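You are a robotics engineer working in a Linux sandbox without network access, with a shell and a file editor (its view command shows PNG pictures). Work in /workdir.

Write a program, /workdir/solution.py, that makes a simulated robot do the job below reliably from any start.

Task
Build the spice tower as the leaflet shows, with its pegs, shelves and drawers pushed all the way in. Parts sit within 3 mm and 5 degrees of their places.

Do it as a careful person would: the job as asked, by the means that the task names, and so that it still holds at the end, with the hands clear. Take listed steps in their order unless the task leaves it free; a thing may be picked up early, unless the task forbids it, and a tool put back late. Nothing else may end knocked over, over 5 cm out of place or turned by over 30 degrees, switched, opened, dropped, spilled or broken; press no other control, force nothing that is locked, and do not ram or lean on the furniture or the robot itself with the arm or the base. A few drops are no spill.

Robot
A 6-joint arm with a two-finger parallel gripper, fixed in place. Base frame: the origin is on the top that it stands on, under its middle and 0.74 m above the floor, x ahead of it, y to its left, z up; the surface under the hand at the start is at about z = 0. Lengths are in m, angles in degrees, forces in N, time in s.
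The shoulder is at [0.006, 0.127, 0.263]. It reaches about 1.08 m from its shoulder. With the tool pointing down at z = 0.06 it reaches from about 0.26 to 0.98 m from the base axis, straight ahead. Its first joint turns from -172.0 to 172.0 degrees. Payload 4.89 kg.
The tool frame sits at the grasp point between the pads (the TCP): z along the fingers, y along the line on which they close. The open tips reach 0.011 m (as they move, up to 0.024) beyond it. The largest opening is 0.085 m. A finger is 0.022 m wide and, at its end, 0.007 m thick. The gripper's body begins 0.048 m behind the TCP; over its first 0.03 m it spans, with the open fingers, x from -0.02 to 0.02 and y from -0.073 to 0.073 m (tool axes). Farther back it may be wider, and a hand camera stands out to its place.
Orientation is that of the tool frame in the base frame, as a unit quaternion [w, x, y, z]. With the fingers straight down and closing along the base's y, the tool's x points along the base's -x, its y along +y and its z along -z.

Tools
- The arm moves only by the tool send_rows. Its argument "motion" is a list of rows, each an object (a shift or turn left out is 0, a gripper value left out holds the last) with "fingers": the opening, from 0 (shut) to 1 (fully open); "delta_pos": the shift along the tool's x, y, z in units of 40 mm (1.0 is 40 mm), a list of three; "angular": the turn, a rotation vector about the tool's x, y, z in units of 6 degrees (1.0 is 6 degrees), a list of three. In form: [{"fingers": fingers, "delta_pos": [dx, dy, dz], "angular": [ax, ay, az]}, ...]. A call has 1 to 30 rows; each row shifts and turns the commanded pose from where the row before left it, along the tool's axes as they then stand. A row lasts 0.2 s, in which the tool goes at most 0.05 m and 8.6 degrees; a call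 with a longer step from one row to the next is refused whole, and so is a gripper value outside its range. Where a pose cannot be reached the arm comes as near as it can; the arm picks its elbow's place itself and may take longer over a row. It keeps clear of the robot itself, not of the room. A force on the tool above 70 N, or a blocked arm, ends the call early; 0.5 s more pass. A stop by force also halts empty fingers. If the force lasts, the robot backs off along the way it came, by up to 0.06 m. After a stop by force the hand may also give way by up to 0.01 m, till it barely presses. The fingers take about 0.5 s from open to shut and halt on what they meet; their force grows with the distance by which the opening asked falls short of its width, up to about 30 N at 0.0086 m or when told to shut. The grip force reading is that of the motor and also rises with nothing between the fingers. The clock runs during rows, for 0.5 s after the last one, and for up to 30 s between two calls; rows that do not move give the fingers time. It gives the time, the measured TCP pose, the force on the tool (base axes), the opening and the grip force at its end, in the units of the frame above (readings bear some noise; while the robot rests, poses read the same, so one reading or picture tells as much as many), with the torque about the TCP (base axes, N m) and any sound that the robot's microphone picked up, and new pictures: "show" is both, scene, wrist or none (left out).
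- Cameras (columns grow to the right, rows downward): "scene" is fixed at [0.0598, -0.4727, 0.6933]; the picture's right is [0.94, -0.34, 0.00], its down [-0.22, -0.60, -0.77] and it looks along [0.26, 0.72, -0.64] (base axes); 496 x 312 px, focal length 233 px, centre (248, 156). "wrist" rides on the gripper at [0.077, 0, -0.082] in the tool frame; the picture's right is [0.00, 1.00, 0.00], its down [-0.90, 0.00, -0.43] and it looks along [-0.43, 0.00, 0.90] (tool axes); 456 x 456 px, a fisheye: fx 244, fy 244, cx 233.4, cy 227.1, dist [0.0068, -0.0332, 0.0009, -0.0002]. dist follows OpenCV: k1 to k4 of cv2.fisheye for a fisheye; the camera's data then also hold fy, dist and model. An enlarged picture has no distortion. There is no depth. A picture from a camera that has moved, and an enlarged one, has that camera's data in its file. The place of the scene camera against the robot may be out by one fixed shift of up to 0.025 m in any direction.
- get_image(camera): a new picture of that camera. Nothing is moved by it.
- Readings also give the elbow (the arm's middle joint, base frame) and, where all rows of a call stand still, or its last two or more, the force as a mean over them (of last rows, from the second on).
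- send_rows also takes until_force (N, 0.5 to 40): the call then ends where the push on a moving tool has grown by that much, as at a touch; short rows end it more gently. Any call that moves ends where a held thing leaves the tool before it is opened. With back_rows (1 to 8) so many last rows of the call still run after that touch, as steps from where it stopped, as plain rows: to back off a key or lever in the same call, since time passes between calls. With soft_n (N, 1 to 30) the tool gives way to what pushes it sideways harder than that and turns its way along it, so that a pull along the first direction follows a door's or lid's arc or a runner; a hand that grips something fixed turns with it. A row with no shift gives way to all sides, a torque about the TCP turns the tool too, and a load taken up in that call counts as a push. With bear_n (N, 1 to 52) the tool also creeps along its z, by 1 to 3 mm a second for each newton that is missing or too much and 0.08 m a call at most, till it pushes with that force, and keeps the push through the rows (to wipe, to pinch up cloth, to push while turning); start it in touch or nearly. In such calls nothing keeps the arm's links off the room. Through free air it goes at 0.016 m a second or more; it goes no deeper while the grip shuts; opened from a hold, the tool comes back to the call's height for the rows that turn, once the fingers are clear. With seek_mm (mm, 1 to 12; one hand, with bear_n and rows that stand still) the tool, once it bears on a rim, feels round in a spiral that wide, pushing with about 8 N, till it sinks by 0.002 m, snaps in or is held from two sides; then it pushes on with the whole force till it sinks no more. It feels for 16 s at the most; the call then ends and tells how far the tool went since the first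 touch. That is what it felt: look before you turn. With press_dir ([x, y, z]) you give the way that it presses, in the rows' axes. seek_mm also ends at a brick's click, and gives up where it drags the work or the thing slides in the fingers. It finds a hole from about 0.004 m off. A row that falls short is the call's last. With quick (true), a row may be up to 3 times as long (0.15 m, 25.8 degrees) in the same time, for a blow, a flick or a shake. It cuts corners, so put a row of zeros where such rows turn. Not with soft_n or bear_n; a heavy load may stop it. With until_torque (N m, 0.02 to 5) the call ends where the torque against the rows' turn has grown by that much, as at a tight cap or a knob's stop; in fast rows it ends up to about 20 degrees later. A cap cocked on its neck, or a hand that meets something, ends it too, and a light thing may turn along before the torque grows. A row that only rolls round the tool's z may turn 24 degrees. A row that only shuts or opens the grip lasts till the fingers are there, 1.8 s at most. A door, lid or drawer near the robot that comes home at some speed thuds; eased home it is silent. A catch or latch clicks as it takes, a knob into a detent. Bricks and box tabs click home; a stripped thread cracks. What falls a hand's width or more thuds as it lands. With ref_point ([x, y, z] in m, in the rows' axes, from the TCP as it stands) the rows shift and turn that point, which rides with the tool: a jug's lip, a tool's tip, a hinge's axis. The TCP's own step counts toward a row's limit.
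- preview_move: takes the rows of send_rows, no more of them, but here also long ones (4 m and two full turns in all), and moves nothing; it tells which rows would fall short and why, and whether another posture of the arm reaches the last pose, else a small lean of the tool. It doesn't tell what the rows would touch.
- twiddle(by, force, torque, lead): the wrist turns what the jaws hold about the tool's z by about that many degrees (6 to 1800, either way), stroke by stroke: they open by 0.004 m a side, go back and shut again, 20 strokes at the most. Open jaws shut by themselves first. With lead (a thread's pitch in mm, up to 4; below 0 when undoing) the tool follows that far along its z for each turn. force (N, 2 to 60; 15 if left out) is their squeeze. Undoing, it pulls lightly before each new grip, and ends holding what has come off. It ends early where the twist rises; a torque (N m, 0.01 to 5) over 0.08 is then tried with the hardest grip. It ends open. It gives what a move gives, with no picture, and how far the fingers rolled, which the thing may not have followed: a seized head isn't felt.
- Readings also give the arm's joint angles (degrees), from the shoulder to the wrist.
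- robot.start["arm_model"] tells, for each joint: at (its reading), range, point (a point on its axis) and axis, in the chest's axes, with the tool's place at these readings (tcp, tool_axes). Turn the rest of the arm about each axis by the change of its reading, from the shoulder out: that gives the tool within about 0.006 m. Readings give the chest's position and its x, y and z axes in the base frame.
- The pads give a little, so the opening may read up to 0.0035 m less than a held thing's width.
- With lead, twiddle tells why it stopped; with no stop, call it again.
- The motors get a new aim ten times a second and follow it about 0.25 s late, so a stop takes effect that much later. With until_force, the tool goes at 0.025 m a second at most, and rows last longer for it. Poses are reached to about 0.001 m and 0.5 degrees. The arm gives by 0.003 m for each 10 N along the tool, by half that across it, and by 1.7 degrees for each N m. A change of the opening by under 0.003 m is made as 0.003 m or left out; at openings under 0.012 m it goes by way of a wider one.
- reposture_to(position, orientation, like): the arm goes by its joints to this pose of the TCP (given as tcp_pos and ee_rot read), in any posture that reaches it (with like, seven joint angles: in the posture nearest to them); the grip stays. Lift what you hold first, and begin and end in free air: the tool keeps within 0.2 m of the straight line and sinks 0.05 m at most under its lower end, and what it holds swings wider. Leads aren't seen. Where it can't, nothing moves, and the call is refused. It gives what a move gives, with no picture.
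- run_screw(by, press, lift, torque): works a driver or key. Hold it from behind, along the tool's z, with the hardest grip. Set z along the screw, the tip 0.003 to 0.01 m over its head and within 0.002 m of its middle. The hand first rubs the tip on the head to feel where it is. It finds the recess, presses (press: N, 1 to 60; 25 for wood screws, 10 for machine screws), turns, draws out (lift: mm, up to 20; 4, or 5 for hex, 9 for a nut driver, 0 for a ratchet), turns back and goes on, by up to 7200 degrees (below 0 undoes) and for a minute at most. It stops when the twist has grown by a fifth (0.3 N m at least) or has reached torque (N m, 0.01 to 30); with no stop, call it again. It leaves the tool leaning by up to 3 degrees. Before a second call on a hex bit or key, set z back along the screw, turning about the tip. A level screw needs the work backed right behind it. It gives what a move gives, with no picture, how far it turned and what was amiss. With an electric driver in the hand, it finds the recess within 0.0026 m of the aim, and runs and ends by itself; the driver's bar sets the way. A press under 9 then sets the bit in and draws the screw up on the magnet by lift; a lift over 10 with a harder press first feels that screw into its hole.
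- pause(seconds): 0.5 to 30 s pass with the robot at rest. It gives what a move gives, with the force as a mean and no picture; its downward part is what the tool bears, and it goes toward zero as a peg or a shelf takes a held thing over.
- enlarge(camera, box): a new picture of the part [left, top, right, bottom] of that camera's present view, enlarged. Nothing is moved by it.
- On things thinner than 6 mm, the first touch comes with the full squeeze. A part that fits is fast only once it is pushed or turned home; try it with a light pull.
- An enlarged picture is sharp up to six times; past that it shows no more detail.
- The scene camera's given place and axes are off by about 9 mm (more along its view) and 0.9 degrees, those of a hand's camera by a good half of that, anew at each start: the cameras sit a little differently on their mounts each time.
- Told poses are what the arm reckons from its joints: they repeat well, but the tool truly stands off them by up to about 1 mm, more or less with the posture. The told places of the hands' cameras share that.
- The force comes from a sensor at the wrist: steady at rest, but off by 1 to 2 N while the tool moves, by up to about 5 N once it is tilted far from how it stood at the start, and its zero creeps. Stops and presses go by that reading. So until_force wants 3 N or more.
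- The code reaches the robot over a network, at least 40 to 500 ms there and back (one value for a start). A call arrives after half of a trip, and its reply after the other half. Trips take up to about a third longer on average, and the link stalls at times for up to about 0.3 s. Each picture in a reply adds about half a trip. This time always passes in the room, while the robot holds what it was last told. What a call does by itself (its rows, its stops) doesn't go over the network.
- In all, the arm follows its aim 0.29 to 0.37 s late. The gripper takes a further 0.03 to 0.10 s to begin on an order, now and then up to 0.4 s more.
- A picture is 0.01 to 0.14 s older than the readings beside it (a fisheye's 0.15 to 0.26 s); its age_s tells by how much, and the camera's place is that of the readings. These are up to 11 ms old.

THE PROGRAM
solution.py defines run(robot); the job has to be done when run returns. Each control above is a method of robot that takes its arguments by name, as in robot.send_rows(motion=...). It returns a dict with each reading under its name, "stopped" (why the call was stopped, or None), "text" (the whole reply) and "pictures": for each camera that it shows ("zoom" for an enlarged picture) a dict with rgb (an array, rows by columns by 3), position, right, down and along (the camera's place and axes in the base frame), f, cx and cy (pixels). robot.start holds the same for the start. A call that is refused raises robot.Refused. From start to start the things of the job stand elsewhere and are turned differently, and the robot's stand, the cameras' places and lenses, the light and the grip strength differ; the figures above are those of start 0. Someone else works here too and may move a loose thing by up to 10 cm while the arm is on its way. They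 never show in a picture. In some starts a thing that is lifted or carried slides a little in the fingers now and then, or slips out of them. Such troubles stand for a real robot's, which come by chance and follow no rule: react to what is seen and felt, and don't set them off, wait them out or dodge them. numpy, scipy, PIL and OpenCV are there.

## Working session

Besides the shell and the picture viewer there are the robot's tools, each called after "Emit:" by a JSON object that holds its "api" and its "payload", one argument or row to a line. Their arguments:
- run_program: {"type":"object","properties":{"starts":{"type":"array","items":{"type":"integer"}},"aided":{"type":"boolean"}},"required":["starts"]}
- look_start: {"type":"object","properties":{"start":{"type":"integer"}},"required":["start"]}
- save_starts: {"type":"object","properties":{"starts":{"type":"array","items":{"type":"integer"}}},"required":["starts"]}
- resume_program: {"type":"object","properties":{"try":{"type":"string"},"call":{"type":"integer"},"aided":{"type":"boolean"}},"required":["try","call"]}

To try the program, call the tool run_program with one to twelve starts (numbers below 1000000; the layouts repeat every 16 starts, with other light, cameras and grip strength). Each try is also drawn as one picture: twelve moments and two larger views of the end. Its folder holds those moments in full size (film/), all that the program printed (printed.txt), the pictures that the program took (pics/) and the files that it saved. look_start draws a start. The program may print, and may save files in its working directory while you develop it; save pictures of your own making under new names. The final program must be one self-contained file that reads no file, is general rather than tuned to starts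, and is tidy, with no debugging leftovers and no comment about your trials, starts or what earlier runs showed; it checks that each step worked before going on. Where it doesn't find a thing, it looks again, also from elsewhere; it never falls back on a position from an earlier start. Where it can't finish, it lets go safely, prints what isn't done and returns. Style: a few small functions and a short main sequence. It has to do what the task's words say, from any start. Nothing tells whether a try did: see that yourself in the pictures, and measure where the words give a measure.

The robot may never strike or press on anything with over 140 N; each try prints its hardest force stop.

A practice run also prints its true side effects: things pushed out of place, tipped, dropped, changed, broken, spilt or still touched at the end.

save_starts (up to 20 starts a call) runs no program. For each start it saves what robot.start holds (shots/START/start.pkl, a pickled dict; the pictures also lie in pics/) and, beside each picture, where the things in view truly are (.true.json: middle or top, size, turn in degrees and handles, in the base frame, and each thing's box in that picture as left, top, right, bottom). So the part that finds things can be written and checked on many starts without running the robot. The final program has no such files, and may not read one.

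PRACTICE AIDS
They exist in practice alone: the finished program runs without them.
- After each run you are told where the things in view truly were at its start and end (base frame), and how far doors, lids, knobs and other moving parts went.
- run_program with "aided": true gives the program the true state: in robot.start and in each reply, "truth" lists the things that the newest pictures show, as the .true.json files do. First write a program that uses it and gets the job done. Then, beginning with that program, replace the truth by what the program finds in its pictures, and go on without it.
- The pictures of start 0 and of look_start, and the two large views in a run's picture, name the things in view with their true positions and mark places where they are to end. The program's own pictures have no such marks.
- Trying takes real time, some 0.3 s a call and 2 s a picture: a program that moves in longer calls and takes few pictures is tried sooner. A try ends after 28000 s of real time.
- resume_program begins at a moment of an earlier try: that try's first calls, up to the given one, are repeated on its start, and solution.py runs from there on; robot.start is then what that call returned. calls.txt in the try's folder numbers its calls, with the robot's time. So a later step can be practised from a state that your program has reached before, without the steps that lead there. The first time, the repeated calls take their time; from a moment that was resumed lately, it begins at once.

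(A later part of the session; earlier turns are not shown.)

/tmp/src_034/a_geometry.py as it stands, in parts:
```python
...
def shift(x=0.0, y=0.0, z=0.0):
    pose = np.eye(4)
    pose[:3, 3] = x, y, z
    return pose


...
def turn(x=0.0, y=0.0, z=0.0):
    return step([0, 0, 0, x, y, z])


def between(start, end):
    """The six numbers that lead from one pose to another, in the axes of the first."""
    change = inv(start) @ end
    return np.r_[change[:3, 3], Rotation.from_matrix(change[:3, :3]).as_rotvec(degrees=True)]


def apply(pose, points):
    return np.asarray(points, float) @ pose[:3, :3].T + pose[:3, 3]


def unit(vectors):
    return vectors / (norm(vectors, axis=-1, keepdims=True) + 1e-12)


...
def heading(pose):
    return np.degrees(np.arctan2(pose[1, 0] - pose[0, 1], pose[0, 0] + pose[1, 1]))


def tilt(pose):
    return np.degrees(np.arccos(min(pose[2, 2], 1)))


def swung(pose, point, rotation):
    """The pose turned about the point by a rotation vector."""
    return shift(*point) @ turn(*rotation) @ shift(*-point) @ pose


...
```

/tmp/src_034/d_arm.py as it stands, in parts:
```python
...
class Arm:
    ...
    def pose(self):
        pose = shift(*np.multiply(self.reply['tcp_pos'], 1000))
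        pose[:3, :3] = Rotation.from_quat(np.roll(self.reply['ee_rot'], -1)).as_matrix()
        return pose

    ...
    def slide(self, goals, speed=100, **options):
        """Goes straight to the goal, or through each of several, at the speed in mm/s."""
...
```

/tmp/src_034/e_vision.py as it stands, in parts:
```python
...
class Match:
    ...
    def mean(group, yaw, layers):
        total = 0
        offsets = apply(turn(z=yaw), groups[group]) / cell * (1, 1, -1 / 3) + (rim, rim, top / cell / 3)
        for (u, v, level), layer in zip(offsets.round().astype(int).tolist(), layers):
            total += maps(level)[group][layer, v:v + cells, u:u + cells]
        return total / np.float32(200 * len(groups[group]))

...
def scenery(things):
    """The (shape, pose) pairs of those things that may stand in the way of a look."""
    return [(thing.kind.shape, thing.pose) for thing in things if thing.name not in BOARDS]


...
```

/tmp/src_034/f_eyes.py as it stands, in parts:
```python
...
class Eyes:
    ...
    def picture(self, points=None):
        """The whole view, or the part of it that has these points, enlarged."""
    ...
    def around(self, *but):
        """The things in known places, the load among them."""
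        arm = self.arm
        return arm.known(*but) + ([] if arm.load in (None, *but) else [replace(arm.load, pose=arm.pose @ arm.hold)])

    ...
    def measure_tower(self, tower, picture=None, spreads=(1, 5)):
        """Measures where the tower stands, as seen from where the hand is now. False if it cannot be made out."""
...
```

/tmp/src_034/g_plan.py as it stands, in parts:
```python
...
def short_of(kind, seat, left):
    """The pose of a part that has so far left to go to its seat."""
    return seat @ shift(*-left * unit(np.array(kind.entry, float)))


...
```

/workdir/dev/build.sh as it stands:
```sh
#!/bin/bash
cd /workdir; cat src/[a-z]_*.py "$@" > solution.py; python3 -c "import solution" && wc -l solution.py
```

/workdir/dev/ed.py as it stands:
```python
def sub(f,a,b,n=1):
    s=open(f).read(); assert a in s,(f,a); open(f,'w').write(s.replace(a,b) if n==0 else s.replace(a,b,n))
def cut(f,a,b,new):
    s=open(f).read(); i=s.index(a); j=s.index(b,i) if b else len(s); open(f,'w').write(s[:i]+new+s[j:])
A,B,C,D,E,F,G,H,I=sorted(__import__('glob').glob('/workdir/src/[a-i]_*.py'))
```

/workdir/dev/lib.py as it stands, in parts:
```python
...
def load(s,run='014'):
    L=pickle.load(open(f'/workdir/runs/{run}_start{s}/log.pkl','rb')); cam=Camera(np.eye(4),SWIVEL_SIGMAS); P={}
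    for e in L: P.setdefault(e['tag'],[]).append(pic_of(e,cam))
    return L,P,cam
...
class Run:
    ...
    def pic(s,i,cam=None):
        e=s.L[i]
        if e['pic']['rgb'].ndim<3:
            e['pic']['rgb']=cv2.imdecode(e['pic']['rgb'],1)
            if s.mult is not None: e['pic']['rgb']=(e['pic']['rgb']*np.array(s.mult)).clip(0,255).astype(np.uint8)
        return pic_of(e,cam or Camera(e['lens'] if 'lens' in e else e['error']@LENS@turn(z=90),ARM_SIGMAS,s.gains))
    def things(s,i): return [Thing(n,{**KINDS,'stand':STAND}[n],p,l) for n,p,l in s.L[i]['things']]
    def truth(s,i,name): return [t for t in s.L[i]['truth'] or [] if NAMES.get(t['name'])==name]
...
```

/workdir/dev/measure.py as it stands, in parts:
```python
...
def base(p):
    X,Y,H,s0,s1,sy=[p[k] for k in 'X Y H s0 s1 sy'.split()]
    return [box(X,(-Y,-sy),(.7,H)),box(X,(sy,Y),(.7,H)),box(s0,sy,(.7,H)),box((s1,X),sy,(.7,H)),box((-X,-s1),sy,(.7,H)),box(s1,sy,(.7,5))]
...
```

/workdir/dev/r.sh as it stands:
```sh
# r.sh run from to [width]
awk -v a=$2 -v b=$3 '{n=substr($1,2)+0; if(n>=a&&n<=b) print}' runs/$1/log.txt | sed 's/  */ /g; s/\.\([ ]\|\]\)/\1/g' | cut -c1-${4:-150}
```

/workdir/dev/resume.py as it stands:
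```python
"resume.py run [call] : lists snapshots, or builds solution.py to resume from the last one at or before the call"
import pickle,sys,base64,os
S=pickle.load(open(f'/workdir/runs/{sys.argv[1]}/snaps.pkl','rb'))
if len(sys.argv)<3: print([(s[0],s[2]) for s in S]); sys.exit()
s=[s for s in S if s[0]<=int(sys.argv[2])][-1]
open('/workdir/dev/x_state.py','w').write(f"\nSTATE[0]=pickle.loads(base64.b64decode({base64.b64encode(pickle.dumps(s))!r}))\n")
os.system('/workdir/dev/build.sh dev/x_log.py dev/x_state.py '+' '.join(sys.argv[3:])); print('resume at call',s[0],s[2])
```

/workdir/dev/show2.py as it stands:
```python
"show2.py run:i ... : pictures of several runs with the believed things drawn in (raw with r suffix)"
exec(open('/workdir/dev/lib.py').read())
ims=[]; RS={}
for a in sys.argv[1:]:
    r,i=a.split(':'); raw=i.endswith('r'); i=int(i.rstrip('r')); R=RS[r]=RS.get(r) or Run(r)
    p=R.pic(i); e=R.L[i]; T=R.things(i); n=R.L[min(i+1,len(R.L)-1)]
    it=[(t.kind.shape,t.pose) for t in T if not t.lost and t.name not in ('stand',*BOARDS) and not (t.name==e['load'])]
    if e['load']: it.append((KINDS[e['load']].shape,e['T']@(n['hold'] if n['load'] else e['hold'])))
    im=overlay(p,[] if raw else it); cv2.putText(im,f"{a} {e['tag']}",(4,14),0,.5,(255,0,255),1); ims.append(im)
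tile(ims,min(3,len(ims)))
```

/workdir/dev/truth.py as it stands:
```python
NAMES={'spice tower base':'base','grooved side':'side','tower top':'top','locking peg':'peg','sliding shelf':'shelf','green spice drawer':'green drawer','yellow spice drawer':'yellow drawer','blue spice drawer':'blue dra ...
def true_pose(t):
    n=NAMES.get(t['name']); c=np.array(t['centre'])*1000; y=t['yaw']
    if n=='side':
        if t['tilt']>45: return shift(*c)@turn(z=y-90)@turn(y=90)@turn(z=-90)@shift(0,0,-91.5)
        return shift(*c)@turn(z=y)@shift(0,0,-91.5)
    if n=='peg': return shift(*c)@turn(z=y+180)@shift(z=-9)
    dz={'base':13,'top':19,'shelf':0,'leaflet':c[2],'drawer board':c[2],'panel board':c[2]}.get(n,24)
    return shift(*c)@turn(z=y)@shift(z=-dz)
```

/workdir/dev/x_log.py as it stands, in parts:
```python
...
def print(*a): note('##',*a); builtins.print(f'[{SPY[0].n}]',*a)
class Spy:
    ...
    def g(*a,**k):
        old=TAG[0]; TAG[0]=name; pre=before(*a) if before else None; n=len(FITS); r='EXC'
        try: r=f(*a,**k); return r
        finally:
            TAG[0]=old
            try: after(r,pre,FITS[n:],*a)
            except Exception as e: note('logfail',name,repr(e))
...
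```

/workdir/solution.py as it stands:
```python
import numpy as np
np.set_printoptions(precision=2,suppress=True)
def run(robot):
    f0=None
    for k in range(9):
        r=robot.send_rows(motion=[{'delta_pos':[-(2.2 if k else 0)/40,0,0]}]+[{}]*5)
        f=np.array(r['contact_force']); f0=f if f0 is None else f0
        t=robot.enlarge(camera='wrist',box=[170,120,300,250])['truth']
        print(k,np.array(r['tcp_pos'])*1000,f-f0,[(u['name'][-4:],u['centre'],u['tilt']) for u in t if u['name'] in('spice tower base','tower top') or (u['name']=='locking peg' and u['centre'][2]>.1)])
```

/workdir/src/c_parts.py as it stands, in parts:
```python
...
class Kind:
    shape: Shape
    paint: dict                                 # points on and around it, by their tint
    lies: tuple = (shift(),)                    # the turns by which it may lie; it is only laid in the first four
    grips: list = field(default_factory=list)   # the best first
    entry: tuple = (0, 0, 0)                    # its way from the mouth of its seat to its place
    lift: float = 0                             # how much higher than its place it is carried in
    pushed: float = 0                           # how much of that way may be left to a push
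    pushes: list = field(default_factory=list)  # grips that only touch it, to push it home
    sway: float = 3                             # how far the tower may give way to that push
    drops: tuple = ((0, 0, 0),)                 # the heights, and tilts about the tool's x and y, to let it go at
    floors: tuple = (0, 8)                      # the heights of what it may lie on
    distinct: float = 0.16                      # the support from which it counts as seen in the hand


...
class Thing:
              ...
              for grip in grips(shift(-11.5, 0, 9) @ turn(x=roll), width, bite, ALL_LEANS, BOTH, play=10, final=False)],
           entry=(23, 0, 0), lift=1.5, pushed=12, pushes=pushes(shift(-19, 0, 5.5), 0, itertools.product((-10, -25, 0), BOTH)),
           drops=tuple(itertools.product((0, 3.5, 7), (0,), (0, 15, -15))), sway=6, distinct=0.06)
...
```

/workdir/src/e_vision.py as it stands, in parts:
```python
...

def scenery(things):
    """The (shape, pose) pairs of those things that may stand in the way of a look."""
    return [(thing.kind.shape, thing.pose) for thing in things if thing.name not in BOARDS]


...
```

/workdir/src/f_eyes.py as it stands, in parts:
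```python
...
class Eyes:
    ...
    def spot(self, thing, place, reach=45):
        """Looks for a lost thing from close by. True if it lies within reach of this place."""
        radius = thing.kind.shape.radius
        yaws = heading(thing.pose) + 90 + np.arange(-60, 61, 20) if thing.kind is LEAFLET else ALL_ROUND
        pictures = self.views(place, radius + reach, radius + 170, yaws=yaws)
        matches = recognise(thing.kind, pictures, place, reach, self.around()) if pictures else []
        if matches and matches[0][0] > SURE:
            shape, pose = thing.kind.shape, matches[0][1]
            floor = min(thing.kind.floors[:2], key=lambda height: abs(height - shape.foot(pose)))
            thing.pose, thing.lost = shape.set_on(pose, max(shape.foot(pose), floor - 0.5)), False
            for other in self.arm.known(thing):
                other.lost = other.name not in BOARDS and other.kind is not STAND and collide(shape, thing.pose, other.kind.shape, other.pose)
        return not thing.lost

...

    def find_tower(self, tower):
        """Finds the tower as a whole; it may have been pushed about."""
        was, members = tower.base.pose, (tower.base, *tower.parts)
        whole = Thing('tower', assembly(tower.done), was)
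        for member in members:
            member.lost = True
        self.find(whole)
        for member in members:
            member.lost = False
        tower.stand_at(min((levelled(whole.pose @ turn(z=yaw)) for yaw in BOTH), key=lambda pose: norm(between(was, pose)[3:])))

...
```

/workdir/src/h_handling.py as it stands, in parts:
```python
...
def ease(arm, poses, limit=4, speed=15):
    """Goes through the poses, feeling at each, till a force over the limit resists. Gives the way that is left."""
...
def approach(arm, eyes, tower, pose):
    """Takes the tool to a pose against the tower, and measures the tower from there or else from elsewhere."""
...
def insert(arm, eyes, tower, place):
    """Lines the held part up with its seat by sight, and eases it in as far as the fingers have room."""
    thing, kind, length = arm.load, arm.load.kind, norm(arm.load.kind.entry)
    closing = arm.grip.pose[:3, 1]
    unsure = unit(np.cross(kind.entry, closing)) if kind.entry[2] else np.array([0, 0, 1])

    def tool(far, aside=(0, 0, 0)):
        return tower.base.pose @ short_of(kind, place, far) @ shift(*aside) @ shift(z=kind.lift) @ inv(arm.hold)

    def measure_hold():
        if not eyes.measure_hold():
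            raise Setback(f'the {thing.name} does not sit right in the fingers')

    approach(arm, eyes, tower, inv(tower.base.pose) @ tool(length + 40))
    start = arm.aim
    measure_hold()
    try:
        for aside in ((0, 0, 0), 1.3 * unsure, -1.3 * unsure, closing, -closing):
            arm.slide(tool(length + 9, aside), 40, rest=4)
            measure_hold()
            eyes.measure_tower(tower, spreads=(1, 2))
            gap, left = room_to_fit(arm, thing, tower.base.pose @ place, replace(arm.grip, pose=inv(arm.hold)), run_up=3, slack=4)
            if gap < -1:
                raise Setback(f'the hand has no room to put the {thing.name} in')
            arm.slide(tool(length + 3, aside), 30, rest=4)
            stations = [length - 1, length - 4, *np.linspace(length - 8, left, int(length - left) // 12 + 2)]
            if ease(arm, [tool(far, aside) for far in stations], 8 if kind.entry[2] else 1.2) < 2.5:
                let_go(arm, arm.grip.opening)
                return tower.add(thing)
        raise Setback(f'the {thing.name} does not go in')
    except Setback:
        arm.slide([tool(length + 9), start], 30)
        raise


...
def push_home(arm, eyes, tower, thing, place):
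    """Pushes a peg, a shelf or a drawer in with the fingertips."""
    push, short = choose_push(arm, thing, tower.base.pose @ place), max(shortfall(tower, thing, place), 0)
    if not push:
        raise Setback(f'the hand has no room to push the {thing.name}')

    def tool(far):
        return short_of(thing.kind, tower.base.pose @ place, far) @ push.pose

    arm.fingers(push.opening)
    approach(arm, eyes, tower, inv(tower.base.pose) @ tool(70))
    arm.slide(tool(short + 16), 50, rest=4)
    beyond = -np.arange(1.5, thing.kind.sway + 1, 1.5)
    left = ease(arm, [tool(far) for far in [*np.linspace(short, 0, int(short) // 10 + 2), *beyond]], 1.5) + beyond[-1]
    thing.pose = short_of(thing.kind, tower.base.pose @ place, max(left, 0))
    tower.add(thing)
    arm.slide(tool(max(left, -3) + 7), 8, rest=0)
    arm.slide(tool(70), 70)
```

Emit:
{"api": "resume_program", "payload": {
  "try": "runs/034_start83",
  "call": 234,
  "aided": true
}}

```text
start 83: the program ran to its end; ended at 614 s after 18 calls; force stops 0; side effects: ch peg1 is still touched; picture: runs/035_start83/film.png
truly, at the start (base frame, m): spice tower base middle [0.457, -0.447, 0.013], turned 106.0 degrees; grooved side middle [0.21, -0.388, 0.051], turned 90.0 degrees; locking peg middle [0.351, -0.454, 0.007], turned -86.0 degrees; sliding shelf middle [0.666, -0.395, 0.024], turned -6.0 degrees; grooved side middle [0.21, -0.44, 0.051], turned 90.0 degrees; locking peg middle [0.321, -0.553, 0.017], turned -46.0 degrees; sliding shelf middle [0.775, -0.406, 0.024], turned -6.0 degrees; tower top middle [0.136, -0.585, 0.027], turned 29.0 degrees; green spice drawer middle [0.707, -0.536, 0.032], turned -6.0 degrees; yellow spice drawer middle [0.855, -0.59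, 0.028], turned -29.0 degrees; blue spice drawer middle [0.62, -0.527, 0.032], turned -6.0 degrees; spice tower leaflet middle [0.465, -0.181, 0.133], turned 5.0 degrees; tower panel board middle [0.21, -0.48, 0.012], turned 0.0 degrees
truly, at the end (base frame, m): spice tower base middle [0.457, -0.447, 0.014], turned 106.0 degrees; grooved side middle [0.446, -0.411, 0.118], turned 106.0 degrees; locking peg middle [0.234, -0.531, 0.017], turned -26.0 degrees; sliding shelf middle [0.666, -0.395, 0.024], turned -6.0 degrees; grooved side middle [0.464, -0.474, 0.119], turned -74.0 degrees; locking peg middle [0.469, -0.489, 0.211], turned -74.0 degrees; sliding shelf middle [0.775, -0.406, 0.024], turned -6.0 degrees; tower top middle [0.454, -0.439, 0.21], turned 106.0 degrees; green spice drawer middle [0.707, -0.536, 0.032], turned -6.0 degrees; yellow spice drawer middle [0.398, -0.592, 0.024], turned -31.0 degrees; blue spice drawer middle [0.62, -0.527, 0.032], turned -6.0 degrees; tower drawer board middle [0.713, -0.473, 0.01], turned -6.0 degrees; tower panel board middle [0.21, -0.48, 0.012], turned 0.0 degrees; spice tower leaflet middle [0.465, -0.181, 0.133], turned 5.0 degrees
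0 [ 477.5 -522.2  229.1] [0. 0. 0.] [('base', [0.457, -0.447, 0.013], 0), (' peg', [0.473, -0.506, 0.212], 3), (' top', [0.456, -0.448, 0.209], 0)]
1 [ 477.  -520.   228.9] [-0.5  0.2  0.2] [('base', [0.457, -0.447, 0.013], 0), (' peg', [0.473, -0.504, 0.212], 3), (' top', [0.456, -0.448, 0.209], 0)]
2 [ 476.5 -517.6  228.9] [-0.8 -0.2  0.4] [('base', [0.457, -0.447, 0.013], 0), (' peg', [0.472, -0.501, 0.212], 3), (' top', [0.456, -0.446, 0.209], 0)]
3 [ 476.  -515.6  228.9] [-1.1  0.3  0.5] [('base', [0.457, -0.447, 0.013], 0), (' peg', [0.472, -0.499, 0.212], 3), (' top', [0.455, -0.444, 0.209], 0)]
4 [ 475.6 -513.3  228.6] [-0.3 -0.4  0.8] [('base', [0.457, -0.447, 0.013], 0), (' peg', [0.471, -0.497, 0.211], 3), (' top', [0.455, -0.443, 0.209], 0)]
5 [ 474.8 -511.6  228.8] [ 0.1 -0.2 -0.2] [('base', [0.457, -0.447, 0.013], 0), (' peg', [0.471, -0.495, 0.211], 3), (' top', [0.455, -0.441, 0.209], 0)]
6 [ 474.1 -509.5  228.6] [ 1.  -0.6 -0.3] [('base', [0.457, -0.447, 0.013], 0), (' peg', [0.47, -0.493, 0.211], 3), (' top', [0.454, -0.441, 0.21], 0)]
7 [ 473.9 -507.   229. ] [ 0.8 -1.2  0. ] [('base', [0.457, -0.447, 0.014], 1), (' peg', [0.469, -0.491, 0.212], 3), (' top', [0.454, -0.439, 0.21], 1)]
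8 [ 473.2 -505.1  228.6] [ 0.3 -1.2  0.4] [('base', [0.457, -0.447, 0.014], 1), (' peg', [0.469, -0.489, 0.211], 3), (' top', [0.454, -0.439, 0.21], 1)]
```

```bash
cd /workdir
grep -h 'confirm peg' runs/03[124]_*/log.txt | sed 's/.*tilt //' | awk -F/ '$2==0{print int($1+0.5)}' | sort -n | uniq -c | tr '\n' ';'; echo
grep -h 'spot peg True' runs/03[124]_*/log.txt | sed 's/.*tilt //' | awk -F/ '{print $2":"int($1+0.5)}' | sort -n | uniq -c | tr -s ' ' | tr '\n' ';'; echo
for r in 82 84 86; do python3 dev/resume.py 034_start$r | grep -o "([0-9]*, 'fit_part\[[34]\]')" | head -2 | tr '\n' ' '; echo; done
cat > dev/x_pegwin.py <<'EOF'


def insert(arm, eyes, tower, place):
    thing, kind, length = arm.load, arm.load.kind, norm(arm.load.kind.entry)
    def tool(far, lift):
        return tower.base.pose @ short_of(kind, place, far) @ shift(z=lift) @ inv(arm.hold)
    def tr():
        T=SPY[0].truth; g=lambda n:[t for t in T if t['name']==n]
        top=np.array(g('tower top')[0]['centre'])*1000
        peg=min(g('locking peg'),key=lambda t:norm(np.array(t['centre'])*1000-arm.pose[:3,3]))
        return top,peg
    approach(arm, eyes, tower, inv(tower.base.pose) @ tool(length + 40,1.5))
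    eyes.measure_hold()
    arm.slide(tool(length + 9, 1.5), 40, rest=4); eyes.measure_hold(); eyes.measure_tower(tower, spreads=(1, 2))
    way=(tower.base.pose@place)[:3,0]; top=next(t for t in tower.parts if t.kind is TOP)
    for lift in (1.5,1.0,0.5,2.0,0,2.5,3.0):
        arm.slide(tool(length+9,lift+1.5),30,rest=2)
        arm.slide(tool(length+3,lift),30,rest=5); TAG[0]='win'; eyes.picture(apply(top.pose,TOP.shape.corners)); t0,_=tr(); f0=arm.force; out=[]
        for far in (length-6,length-10,7.8):
            arm.slide(tool(far,lift),15,rest=4,until_force=5); eyes.picture(apply(top.pose,TOP.shape.corners)); t1,p=tr()
            out.append(f"{(t1-t0)@way:.1f} F{(arm.force-f0)@way:.1f},{(arm.force-f0)[2]:.1f}")
        builtins.print(lift,f"real {(arm.pose@arm.hold)[2,3]-(tower.base.pose@place)[2,3]:.1f}",p['centre'][2],p['tilt'],out)
        arm.slide(tool(length+9,lift),20)
    raise SystemError
EOF
python3 dev/resume.py 034_start84 $(python3 dev/resume.py 034_start84 | grep -o "([0-9]*, 'fit_part\[3\]')" | head -1 | tr -dc '0-9,' | cut -d, -f1) dev/x_pegwin.py
```

```text
    163 0;      1 1;      2 2;      8 3;      2 180;
 92 0:0; 1 0:1; 1 0:180; 1 0:2; 4 0:3; 1 14:10; 1 14:11; 1 14:12; 1 14:13; 1 26:25; 14 90:90;


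Traceback (most recent call last):
  File "/workdir/dev/resume.py", line 5, in <module>
    s=[s for s in S if s[0]<=int(sys.argv[2])][-1]
                             ~~~^^^^^^^^^^^^^
ValueError: invalid literal for int() with base 10: 'dev/x_pegwin.py'
```

```bash
cd /workdir; for r in 82 84 86; do python3 dev/resume.py 034_start$r | cut -c1-420; done; grep -H 'spot peg True' runs/03[124]_*/log.txt | grep -E 'tilt [23]\.[0-9]/0' | sed 's/  */ /g' | cut -c1-160
```

```text
[(21, 'clear_leaflet[]'), (21, "find_parts['panel board']"), (66, "find_parts['drawer board']"), (90, 'set_base[]'), (127, 'lay_out[]'), (148, 'g[0]'), (175, 'g[1]'), (203, 'g[2]'), (232, 'g[3]'), (273, 'g[4]'), (314, 'g[5]'), (354, 'g[6]'), (394, 'g[7]'), (458, 'g[8]'), (530, 'g[9]'), (571, 'g[9]'), (575, 'g[8]'), (579, 'g[7]'), (583, 'g[4]'), (604, 'g[3]'), (625, 'return_leaflet[]')]
[(21, 'clear_leaflet[]'), (21, "find_parts['panel board']"), (59, "find_parts['drawer board']"), (83, 'set_base[]'), (120, 'lay_out[]'), (141, 'g[0]'), (168, 'g[1]'), (210, 'g[2]'), (240, 'g[3]'), (282, 'g[4]'), (323, 'g[5]'), (364, 'g[6]'), (406, 'g[7]'), (470, 'g[8]'), (543, 'g[9]'), (584, 'g[9]'), (588, 'g[8]'), (592, 'g[7]'), (596, 'g[4]'), (600, 'g[3]'), (604, 'return_leaflet[]')]
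[(21, 'clear_leaflet[]'), (21, "find_parts['panel board']"), (67, "find_parts['drawer board']"), (91, 'set_base[]'), (129, 'lay_out[]'), (150, 'g[0]'), (177, 'g[1]'), (205, 'g[2]'), (234, 'g[3]'), (274, 'g[4]'), (322, 'g[5]'), (363, 'g[6]'), (405, 'g[7]'), (469, 'g[8]'), (512, 'g[9]'), (576, 'g[9]'), (580, 'g[8]'), (584, 'g[7]'), (588, 'g[4]'), (592, 'g[3]'), (613, 'return_leaflet[]')]
runs/031_start65/log.txt:[156 p66 t469] spot peg True [0.54] [ 487. -637. 11.] err[0.9 0.7 0. ] tilt 3.4/0
runs/034_start81/log.txt:[126 p53 t340] spot peg True [0.57] [ 487. -638. 11.] err[0.5 0.6 0. ] tilt 3.3/0
runs/034_start83/log.txt:[42 p19 t138] spot peg True [0.53] [ 321. -553. 15.] err[-0.9 0.6 0. ] tilt 3.4/0
runs/034_start86/log.txt:[282 p104 t716] spot peg True [0.35] [ 276. -497. 11.] err[-0. 0.9 -0. ] tilt 3.4/0
```

```bash
cd /workdir; python3 dev/resume.py 034_start84 240 dev/x_pegwin.py
```

```text
1972 solution.py
resume at call 240 g[3]
```

Emit:
{"api": "resume_program", "payload": {
  "try": "runs/034_start84",
  "call": 240,
  "aided": true
}}

```text
start 84: the program ran to its end; ended at 686 s after 89 calls; force stops 0; side effects: ch peg1 is still touched; picture: runs/036_start84/film.png
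truly, at the start (base frame, m): spice tower base middle [0.46, -0.468, 0.013], turned 130.0 degrees; grooved side middle [0.21, -0.388, 0.051], turned 90.0 degrees; locking peg middle [0.234, -0.515, 0.017], turned 21.0 degrees; sliding shelf middle [0.658, -0.374, 0.024], turned 3.0 degrees; grooved side middle [0.21, -0.44, 0.051], turned 90.0 degrees; locking peg middle [0.328, -0.554, 0.017], turned -63.0 degrees; sliding shelf middle [0.768, -0.368, 0.024], turned 3.0 degrees; tower top middle [0.146, -0.582, 0.027], turned -87.0 degrees; green spice drawer middle [0.721, -0.507, 0.032], turned 3.0 degrees; yellow spice drawer middle [0.885, -0.484, 0.028], turned 77.0 degrees; blue spice drawer middle [0.633, -0.512, 0.032], turned 3.0 degrees; spice tower leaflet middle [0.464, -0.171, 0.133], turned 8.0 degrees; tower drawer board middle [0.717, -0.444, 0.01], turned 3.0 degrees
truly, at the end (base frame, m): spice tower base middle [0.465, -0.481, 0.013], turned -86.0 degrees; grooved side middle [0.468, -0.515, 0.118], turned -86.0 degrees; locking peg middle [0.259, -0.556, 0.017], turned -121.0 degrees; sliding shelf middle [0.658, -0.374, 0.024], turned 3.0 degrees; grooved side middle [0.463, -0.448, 0.118], turned 94.0 degrees; locking peg middle [0.461, -0.416, 0.213], turned 94.0 degrees; sliding shelf middle [0.768, -0.368, 0.024], turned 3.0 degrees; tower top middle [0.466, -0.481, 0.209], turned 94.0 degrees; green spice drawer middle [0.721, -0.507, 0.032], turned 3.0 degrees; yellow spice drawer middle [0.885, -0.484, 0.028], turned 77.0 degrees; blue spice drawer middle [0.633, -0.512, 0.032], turned 3.0 degrees; spice tower leaflet middle [0.464, -0.171, 0.133], turned 8.0 degrees; tower drawer board middle [0.717, -0.444, 0.01], turned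 3.0 degrees; tower panel board middle [0.21, -0.48, 0.012], turned 0.0 degrees
1.5 real 1.6 0.211 0 ['2.0 F-0.3,-0.8', '5.0 F-0.3,-1.7', '8.0 F-0.9,-1.9']
1.0 real 0.3 0.21 0 ['1.1 F-0.8,-0.2', '4.1 F0.0,0.0', '5.1 F-0.8,-0.8']
0.5 real 0.3 0.21 0 ['0.0 F0.4,-0.3', '1.0 F0.7,-1.6', '1.0 F0.5,-0.6']
2.0 real 1.6 0.211 0 ['3.0 F0.3,-0.2', '6.0 F0.0,-0.8', '9.0 F-0.4,-1.3']
0 real -0.3 0.209 0 ['1.0 F-0.2,0.0', '4.0 F-0.2,1.6', '5.0 F-0.3,-0.2']
2.5 real 2.2 0.212 0 ['4.0 F-0.2,-2.2', '6.0 F-0.7,-1.1', '9.0 F-0.4,-1.6']
3.0 real 2.7 0.212 0 ['6.0 F-0.9,-0.4', '7.0 F-0.7,-1.2', '10.0 F-1.0,-2.0']
Traceback (most recent call last):
  File "solution.py", line 1811, in fit_part
    insert(arm, eyes, tower, place)
    ~~~~~~^^^^^^^^^^^^^^^^^^^^^^^^^
  File "solution.py", line 1972, in insert
    raise SystemError
SystemError
```

```bash
cd /workdir; cat > /tmp/p.py <<'EOF'
exec(open('/workdir/dev/lib.py').read())
for d in sorted(glob.glob('/workdir/runs/034_start*')):
    R=Run(d.split('/')[-1]); out=[]; prev=None
    for i,e in enumerate(R.L):
        if (e['done'] or 0)<3: continue
        b=R.truth(i,'base'); t=R.truth(i,'top'); P=[p for p in R.truth(i,'peg') if p['centre'][2]>.2 and p['centre'][2]<.2105]
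        if not t or not P: continue
        B=[p for n,p,l in e['things'] if n=='base'][0]
        if b: B=shift(*np.array(b[0]['centre'][:2])*1000)@turn(z=heading(B))
        x=lambda u:apply(inv(B),np.array(u['centre'])*1000)[0]
        s=f"top{x(t[0]):.0f} "+' '.join(f"{x(p)-x(t[0]):.1f}" for p in sorted(P,key=x) if abs(x(p))<62)
        if e['tag']=='pegend' or (e['tag']=='inspect' and s!=prev): out.append(('*' if e['tag']=='pegend' else f"d{e['done']} ")+s); prev=s if e['tag']=='inspect' else None
    print(d[-2:],' | '.join(out))
EOF
python3 /tmp/p.py
```

```text
66 *top5 -36.0 | d3 top0 -35.0 | *top-8 -36.0 36.0 | d4 top-1 -37.0 35.0 | d5 top0 -37.0 35.0 | d6 top0 -37.0 36.0
67 *top6 -35.2 | d3 top1 -36.1 | *top-6 -36.4 35.2 | d4 top-1 -36.1 36.1 | d5 top0 -36.1 35.2 | d6 top0 -37.1 36.4 | d8 top0 -37.1 35.4 | *top-6 -37.4 35.2 | d10 top-1 -37.1 36.4 | *top5 -35.2 36.1 | d10 top0 -35.2 36.4
75 *top7 -36.1 | d3 top1 -36.1 | *top-7 -37.1 36.1 | d4 top-0 -37.1 35.1 | d5 top0 -37.1 36.1
76 *top6 -35.0 | d3 top-0 -35.1 | *top-7 -37.1 35.1 | d4 top-1 -36.0 36.1 | d5 top0 -37.1 36.1 | *top6 -36.1 36.1 | d10 top0 -36.1 37.1
81 *top7 -36.0 | d3 top-0 -35.0 | *top-7 -36.0 36.0 | d4 top0 -37.0 35.0 | d5 top0 -36.0 36.0 | d6 top0 -36.0 37.0 | d7 top1 -37.0 36.0 | *top-6 -37.0 35.0 | d10 top0 -37.0 36.0 | *top7 -36.0 37.0 | d10 top1 -36.0 37.0
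82 *top7 -35.0 | d3 top1 -36.0 | *top-5 -36.0 35.0 | d4 top-1 -36.0 36.0 | d5 top0 -36.0 36.0 | d6 top-0 -36.0 36.0 | d7 top0 -36.0 36.0 | *top-6 -36.0 36.0 | d10 top0 -37.0 35.0 | d10 top-0 -37.0 35.0 | *top7 -36.0 36.0 | d10 top1 -36.0 36.0
83 
84 *top7 -36.1 | d3 top1 -36.1 | *top-6 -37.1 35.1 | d4 top0 -37.1 35.1 | d5 top0 -36.1 36.1
85 *top8 -36.0 | d3 top1 -35.0 | *top-6 -37.0 35.0 | d4 top0 -37.0 35.0 | d5 top0 -36.0 36.0 | d6 top0 -36.0 37.0 | d7 top-0 -36.0 37.0 | d8 top0 -36.0 37.0 | d10 top-0 -36.0 37.0 | *top6 -35.0 37.0 | d10 top0 -36.0 37.0
86 *top6 -35.0 | d3 top1 -36.0 | *top-7 -37.0 35.0 | d4 top-1 -36.0 36.0 | d5 top0 -37.0 35.0 | d6 top0 -37.0 36.0 | d7 top0 -36.0 36.0 | d10 top-0 -36.0 36.0 | d10 top0 -36.0 36.0 | *top6 -36.0 36.0 | d10 top0 -35.0 37.0
87 *top7 -36.0 | d3 top1 -35.0 | *top-6 -37.0 35.0 | d4 top-0 -37.0 35.0
88 *top7 -35.1 | d3 top0 -35.1 | *top-7 -36.1 35.1 | d4 top-1 -36.1 35.1 | d5 top0 -37.1 36.1 | d8 top0 -37.1 35.1 | d9 top0 -37.1 36.1
```

```bash
cd /workdir; cat > /tmp/p.py <<'EOF'
exec(open('/workdir/dev/lib.py').read())
R=Run('036_start84'); t0=None
for i,e in enumerate(R.L):
    if e['tag']!='win': continue
    T=R.things(i); B=[t for t in T if t.name=='base'][0].pose; pose=B@PLAN[2][2]
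    others=[t for t in T if t.name not in('top',) and not (t.name=='peg')]+[Thing('peg',PEG,e['T']@e['hold'])]
    p=R.pic(i); t=time.time()
    ms=[fit(TOP.shape,pose,np.diag(np.square([s,.7,.5,.3,.3,.5])),[p],scenery(others)) for s in (2,6)]
    tr=apply(inv(pose),np.array(R.truth(i,'top')[0]['centre'])*1000)[0]
    print(i,f'true {tr:.1f}',[(between(pose,m.pose)[0].round(1),round(m.support,2)) for m in ms])
zs=[]
for d in sorted(glob.glob('/workdir/runs/03[124]_start*')):
    R=Run(d.split('/')[-1])
    for i,e in enumerate(R.L[:-1]):
        if e['tag']=='measure_hold' and e['load']=='peg' and R.L[i+1]['tag']=='measure_tower' and R.L[i-1]['tag']=='measure_hold':
            c=min(R.truth(i,'peg'),key=lambda t:-t['centre'][2],default=None); n=R.L[i+1]
            B=[p for nn,p,l in R.L[i+2]['things'] if nn=='base'][0]
            if c: zs.append((c['centre'][2]*1000-209,(n['T']@n['hold'])[2,3]-B[2,3]-200,c['tilt']))
zs=np.array(zs); d=zs[:,0]-zs[:,1]; print(len(zs),'true-believed',d.mean(),d.std(),np.sort(d).round(1),'tilts',np.bincount(zs[:,2].astype(int)))
EOF
python3 /tmp/p.py | sed 's/np.float64//g'
```

```text
7 true -0.2 [((1.2), (0.36)), ((1.3), (0.37))]
8 true 1.8 [((1.9), (0.35)), ((2.3), (0.33))]
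9 true 4.8 [((4.5), (0.23)), ((6.1), (0.34))]
10 true 7.8 [((2.5), (0.14)), ((9.5), (0.34))]
11 true -0.3 [((0.9), (0.37)), ((1.0), (0.36))]
12 true 0.8 [((1.9), (0.35)), ((2.2), (0.34))]
13 true 3.8 [((3.9), (0.34)), ((4.7), (0.36))]
14 true 4.8 [((4.8), (0.37)), ((5.5), (0.36))]
15 true -0.3 [((1.0), (0.42)), ((1.1), (0.41))]
16 true -0.3 [((0.9), (0.35)), ((1.0), (0.35))]
17 true 0.7 [((1.8), (0.35)), ((1.9), (0.35))]
18 true 0.7 [((1.4), (0.36)), ((1.4), (0.36))]
19 true -1.2 [((0.2), (0.38)), ((0.2), (0.37))]
20 true 1.8 [((2.2), (0.41)), ((2.5), (0.37))]
21 true 4.8 [((5.3), (0.31)), ((6.2), (0.4))]
22 true 7.8 [((1.9), (0.17)), ((8.6), (0.38))]
23 true -1.2 [((-0.2), (0.3)), ((-0.2), (0.29))]
24 true -0.2 [((0.3), (0.37)), ((0.5), (0.36))]
25 true 2.8 [((3.2), (0.32)), ((3.8), (0.32))]
26 true 3.8 [((4.2), (0.29)), ((4.4), (0.31))]
27 true -0.2 [((0.2), (0.36)), ((0.2), (0.35))]
28 true 3.8 [((4.6), (0.32)), ((5.5), (0.35))]
29 true 5.8 [((5.3), (0.26)), ((6.5), (0.38))]
30 true 8.8 [((3.1), (0.14)), ((10.3), (0.36))]
31 true -1.2 [((0.1), (0.37)), ((0.1), (0.37))]
32 true 4.8 [((5.2), (0.34)), ((6.0), (0.37))]
33 true 5.8 [((6.3), (0.29)), ((7.6), (0.38))]
34 true 8.8 [((3.4), (0.18)), ((10.4), (0.36))]
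66 true-believed -0.28331020465386236 0.494469050021112 [-1.5 -1.2 -1.1 -1.1 -1.  -0.9 -0.9 -0.8 -0.8 -0.8 -0.8 -0.8 -0.7 -0.7 -0.7 -0.7 -0.7 -0.6 -0.6 -0.5 -0.5 -0.5 -0.5 -0.5 -0.5 -0.4 -0.4 -0.4 -0.4 -0.4 -0.3 -0.3 -0.3
 -0.2 -0.2 -0.2 -0.2 -0.2 -0.2 -0.2 -0.2 -0.1 -0.1 -0.1 -0.1 -0.1 -0.  -0.   0.   0.   0.   0.1  0.1  0.1  0.2  0.2  0.2  0.2  0.2  0.3  0.4  0.5  0.6  0.7  0.9  0.9] tilts [45 11  5  5]
```

```bash
cd /workdir; cat > /tmp/e.py <<'EOF'
exec(open('dev/ed.py').read())
sub(H,"""    beyond = -np.arange(1.5, thing.kind.sway + 1, 1.5)
    left = ease(arm, [tool(far) for far in [*np.linspace(short, 0, int(short) // 10 + 2), *beyond]], 1.5) + beyond[-1]
    thing.pose = short_of(thing.kind, tower.base.pose @ place, max(left, 0))
""","""    left = ease(arm, [tool(far) for far in [*np.linspace(short, 0, int(short) // 10 + 2), -1.2, -2.4]], 1.5) - 2.4
    thing.pose = short_of(thing.kind, tower.base.pose @ place, max(left, 0))
""")
sub(H,"arm.slide(tool(max(left, -3) + 7), 8, rest=0)","arm.slide(tool(left + 7), 8, rest=0)")
sub(C,"""    sway: float = 3                             # how far the tower may give way to that push
""","")
sub(C," sway=6,","")
sub(C,"entry=(23, 0, 0), lift=1.5, pushed=12,","entry=(23, 0, 0), lift=1.1, pushed=17,")
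sub(H,"else np.array([0, 0, 1])","else np.array([0, 0, -1])")
sub(H,"""    approach(arm, eyes, tower, inv(tower.base.pose) @ tool(length + 40))
""","""    def entered(left, aside):
        \"\"\"A peg that rubs takes the loose top along with next to no force, so it is drawn back by what the top has moved.\"\"\"
        if kind is PEG:
            left += eyes.measure_sway(tower, place)
            arm.slide(tool(left, aside), 10)
        return left < length - 4.5

    approach(arm, eyes, tower, inv(tower.base.pose) @ tool(length + 40))
""")
sub(H,"8 if kind.entry[2] else 1.2) < 2.5:","8 if kind.entry[2] else 1.2) < 2.5 and entered(left, aside):")
sub(F,"""    def find_tower(self, tower):""","""    def measure_sway(self, tower, place):
        \"\"\"Measures how far the tower's top is pushed over along the x of this place.\"\"\"
        top = next(thing for thing in tower.parts if thing.kind is TOP)
        upright = tower.base.pose @ place @ shift(-place[:3, 0] @ place[:3, 3], 0, -10)
        doubt = np.diag(np.square([5, 0.7, 0.5, 0.3, 0.3, 0.5]))
        match = fit(TOP.shape, upright @ shift(4), doubt, [self.picture(apply(upright, TOP.shape.corners))], scenery(self.around(top)))
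        return max(between(upright, match.pose)[0], 0)

    def find_tower(self, tower):""")
sub(F,"""            shape, pose = thing.kind.shape, matches[0][1]
""","""            shape, pose = thing.kind.shape, settled(thing.kind, matches[0][1])
""")
sub(E,"""def scenery(things):""","""def settled(kind, pose):
    \"\"\"The pose laid level if it is too little tilted for the thing to be propped up on anything.\"\"\"
    lean = min((pose @ inv(lie) for lie in kind.lies), key=tilt)
    if np.radians(tilt(lean)) * kind.shape.radius > 2:
        return pose
    return swung(pose, apply(pose, kind.shape.middle), unit(np.cross(lean[:3, 2], (0, 0, 1))) * tilt(lean))


def scenery(things):""")
EOF
python3 /tmp/e.py; dev/r.sh 034_start87 328 420 130 | cut -c1-130 | head -30; python3 dev/show2.py $(python3 - <<'EOF'
exec(open('/workdir/dev/lib.py').read())
R=Run('034_start87'); I=[i for i,e in enumerate(R.L) if e['tag'] in('spot','') or e['tag']=='fit_part']
k=[i for i in range(len(R.L)) if R.L[i]['done']==5 and R.L[i]['tag']=='spot'][0]
print(*[f'034_start87:{i}r' for i in range(k,k+6)])
EOF
)
```

```text
[329 p115 t799] tower [43.24, 43.24] [-0.6 -0.7 -0.1 -0.1 0 0.1] err[-0.9 0.9 -1 ] tilt 0.1/0
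[329 p115 t799] tower [42.28, 42.28] [ 0.2 0.7 -0.2 0.1 -0 -0.1] err[-0.3 0.7 -1.2] tilt 0.1/0
[329 p115 t799] inspect peg [45.51, 45.51] [-0.8 -0.2 0.1 0.1 -0.1 -0.1] err[ 0.2 0.3 -1.2] tilt 0.1/0
[329 p115 t799] STEP 5 shelf cpu 140.66
[329 p115 t799] take shelf 1
[332 p116 t806] confirm shelf [44.61] [-0.3 -0.1 0 0.3 0.1 0.1] err[-0.5 1.3 -0.7] tilt 0.4/0
[334 p116 t812] ease 0.53 off [ 0.2 -0.1 -0.3 -0.2 -0 0.1] F [0.2 0.2 0.2]
[335 p117 t812] confirm shelf [44.52] [ 0.1 0 0.1 -0.4 0.2 -0.1] err[-0.5 1.3 -0.6] tilt 0.2/0
[338 p118 t816] hold [44.47, 44.47, 44.47, 44.47, 44.47] [ 0.2 -0 0.2 -0.1 -0.5 0.1] err[-0.3 -0.3 -0.4] tilt 1.0/1
[338 p118 t816] insert
[339 p118 t821] stop stopped in row 13: the held thing left the tool; the command None
[339 p118 t821] done w 0.00
[339 p118 t821] ## Setback: the shelf slipped out of the fingers.
[339 p118 t821] STEP 5 shelf cpu 141.58
[343 p120 t828] spot shelf False [0.13] [ 563 -540 4] 
[351 p124 t847] spot shelf False [0.24] [ 707 -634 11] 
[355 p126 t855] spot shelf False [0.24] [ 680 -634 11] 
[359 p128 t868] spot shelf False [0.13] [ 364 -537 12] 
[367 p132 t890] spot shelf False [0.2] [ 258 -632 11] 
[371 p134 t903] spot shelf False [0.1] [ 518 -596 11] 
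[375 p136 t914] spot shelf False [0.15] [ 262 -300 11] 
[383 p140 t932] spot shelf False [0.2] [ 36 -390 11] 
[387 p142 t942] spot shelf False [0.2] [ 268 -635 11] 
[391 p144 t950] spot shelf False [0.19] [ 240 -634 11] 
[395 p146 t962] spot shelf False [0.36] [ 678 -381 11] 
[399 p148 t972] spot shelf False [0.18] [ 886 -519 4] 
[403 p150 t981] spot shelf False [0.22] [ 895 -456 9] 
[407 p152 t993] spot shelf False [0.14] [ 461 -568 9] 
[411 p154 t1002] spot shelf False [0.15] [ 546 -483 9] 
[415 p156 t1012] spot shelf False [0.15] [ 460 -398 9] 
```

View /workdir/view/a.png

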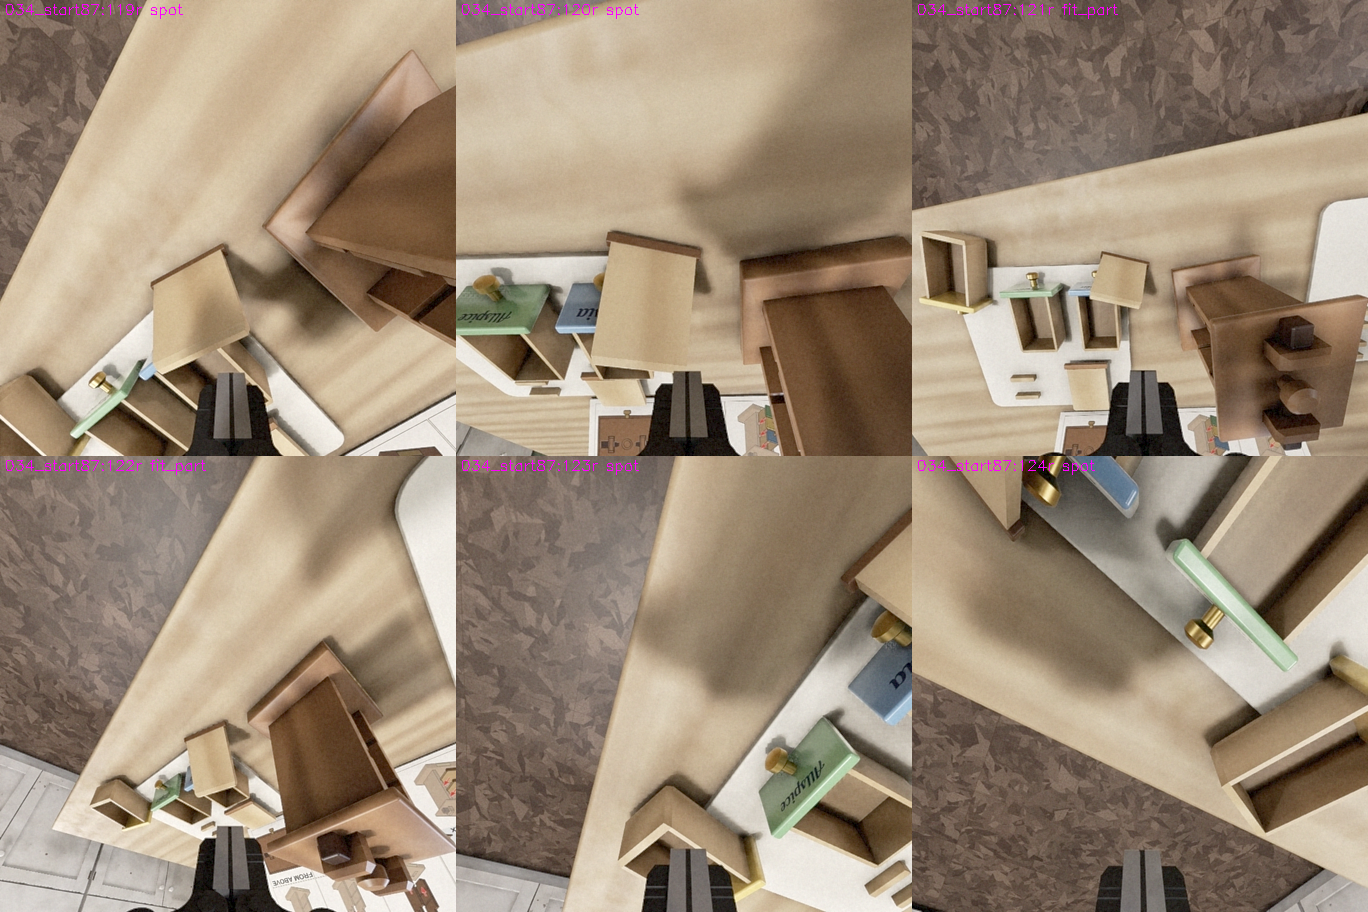

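```bash
cd /workdir; dev/r.sh 034_start75 470 522 150 | grep -v -E 'tower|confirm|ease'; python3 - <<'EOF'
exec(open('/workdir/dev/lib.py').read())
R=Run('034_start75')
k=[i for i,e in enumerate(R.L) if e['load']=='blue drawer']
print(k)
for i in range(k[-1]-1,k[-1]+3):
    e=R.L[i]; print(i,e['tag'],e['T'][:3,3],[(n,p[:3,3].round()) for n,p,l in e['things'] if 'blue' in n],[(t['centre'],t['tilt']) for t in R.truth(i,'blue drawer')])
R=Run('034_start87')
print([(t['centre'],t['tilt'],t['yaw']) for t in R.truth(120,'shelf')])
import re
for f in sorted(glob.glob('/workdir/runs/0[23]*_start*/log.txt')):
    if f.split('/')[3][:3] in ('022','023','025','026','027'): continue
    s=open(f).read(); m=re.findall(r'Setback: the (.*?) slipped',s)
    if m: print(f.split('/')[3],m,'built' if 'is built' in s else 'NOT')
EOF
```

```text
[473 p148 t969] hold [22.24, 28.24, 28.24, 27.25, 24.26] [-0.9 0.2 -0.9 -0.1 0.4 0 ] err[-0.8 -1 -0.1] tilt 0.6/0
[473 p148 t969] insert
[477 p150 t983] hold [-4.79, 12.24, 12.25, 15.14, 35.13] [-3.2 0.1 3.5 -0.3 6.7 0.2] err[2.6 0.4 0.2] tilt 6.6/8
[479 p151 t986] hold [39.13, 39.13, 42.13, 42.13, 41.13] [-3.5 0 3 -0.3 7.3 0.1] err[ 2.4 -0.5 0.7] tilt 0.7/2
[491 p152 t1009] done w 76.00
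[491 p152 t1009] push_home
[503 p153 t1031] done w 26.00
[507 p155 t1037] inspect yellow drawer [39.18, 39.18] [-0 0.4 -0.2 -0.3 0.1 -0.2] err[ 2.5 -0.8 0.1] tilt 0.3/0
[507 p155 t1037] STEP 9 blue drawer cpu 158.88
[507 p155 t1037] take blue drawer 0
[516 p158 t1054] hold [32.27, 32.27, 33.27, 32.27, 32.27] [-0.1 0.2 0.2 0.2 0.3 -0.1] err[ 0.5 0.6 -0.8] tilt 0.3/0
[516 p158 t1054] insert
[517 p158 t1060] stop stopped in row 11: the held thing left the tool; the command None
[517 p158 t1060] done w 0.00
[517 p158 t1060] ## Setback: the blue drawer slipped out of the fingers.
[517 p158 t1060] STEP 9 blue drawer cpu 163.19
[521 p160 t1069] spot blue drawer False [0.16] [ 498 -459 25] 
[158]
157 confirm [ 523.4 -469.9   45.3] [('blue drawer', array([ 531., -434.,    7.]))] [([0.53, -0.435, 0.032], 0)]
158 measure_hold [ 523.5 -470.1   70.4] [('blue drawer', array([ 530., -434.,    7.]))] [([0.53, -0.434, 0.057], 0)]
159 spot [ 498.8 -467.7  175.3] [('blue drawer', array([ 497., -459.,    1.]))] [([1.252, -0.809, -0.709], 90)]
160 spot [ 491.5 -453.4  174.7] [('blue drawer', array([ 497., -459.,    1.]))] [([1.252, -0.809, -0.709], 90)]
[([0.678, -0.382, 0.024], 0, -8.0), ([0.587, -0.553, 0.043], 65, -23.0)]
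020_start1 ['side'] NOT
020_start14 ['base', 'peg'] NOT
020_start8 ['base'] NOT
020_start9 ['base', 'base', 'peg', 'peg'] NOT
021_start14 ['side', 'side'] NOT
021_start3 ['peg', 'peg', 'peg'] NOT
021_start9 ['peg'] NOT
024_start48 ['top', 'top'] built
024_start49 ['base', 'top', 'shelf'] NOT
024_start62 ['base', 'peg', 'peg'] built
028_start1051 ['yellow drawer'] built
028_start14 ['top', 'top', 'shelf'] built
028_start3 ['peg', 'yellow drawer'] built
028_start51 ['shelf'] built
028_start59 ['peg'] NOT
028_start9 ['green drawer'] NOT
031_start59 ['base', 'base'] built
031_start65 ['base', 'yellow drawer'] built
031_start9 ['peg'] NOT
032_start67 ['side'] built
032_start72 ['blue drawer'] built
032_start73 ['base'] built
034_start75 ['blue drawer'] NOT
034_start87 ['side', 'shelf'] NOT
034_start88 ['yellow drawer'] built
```

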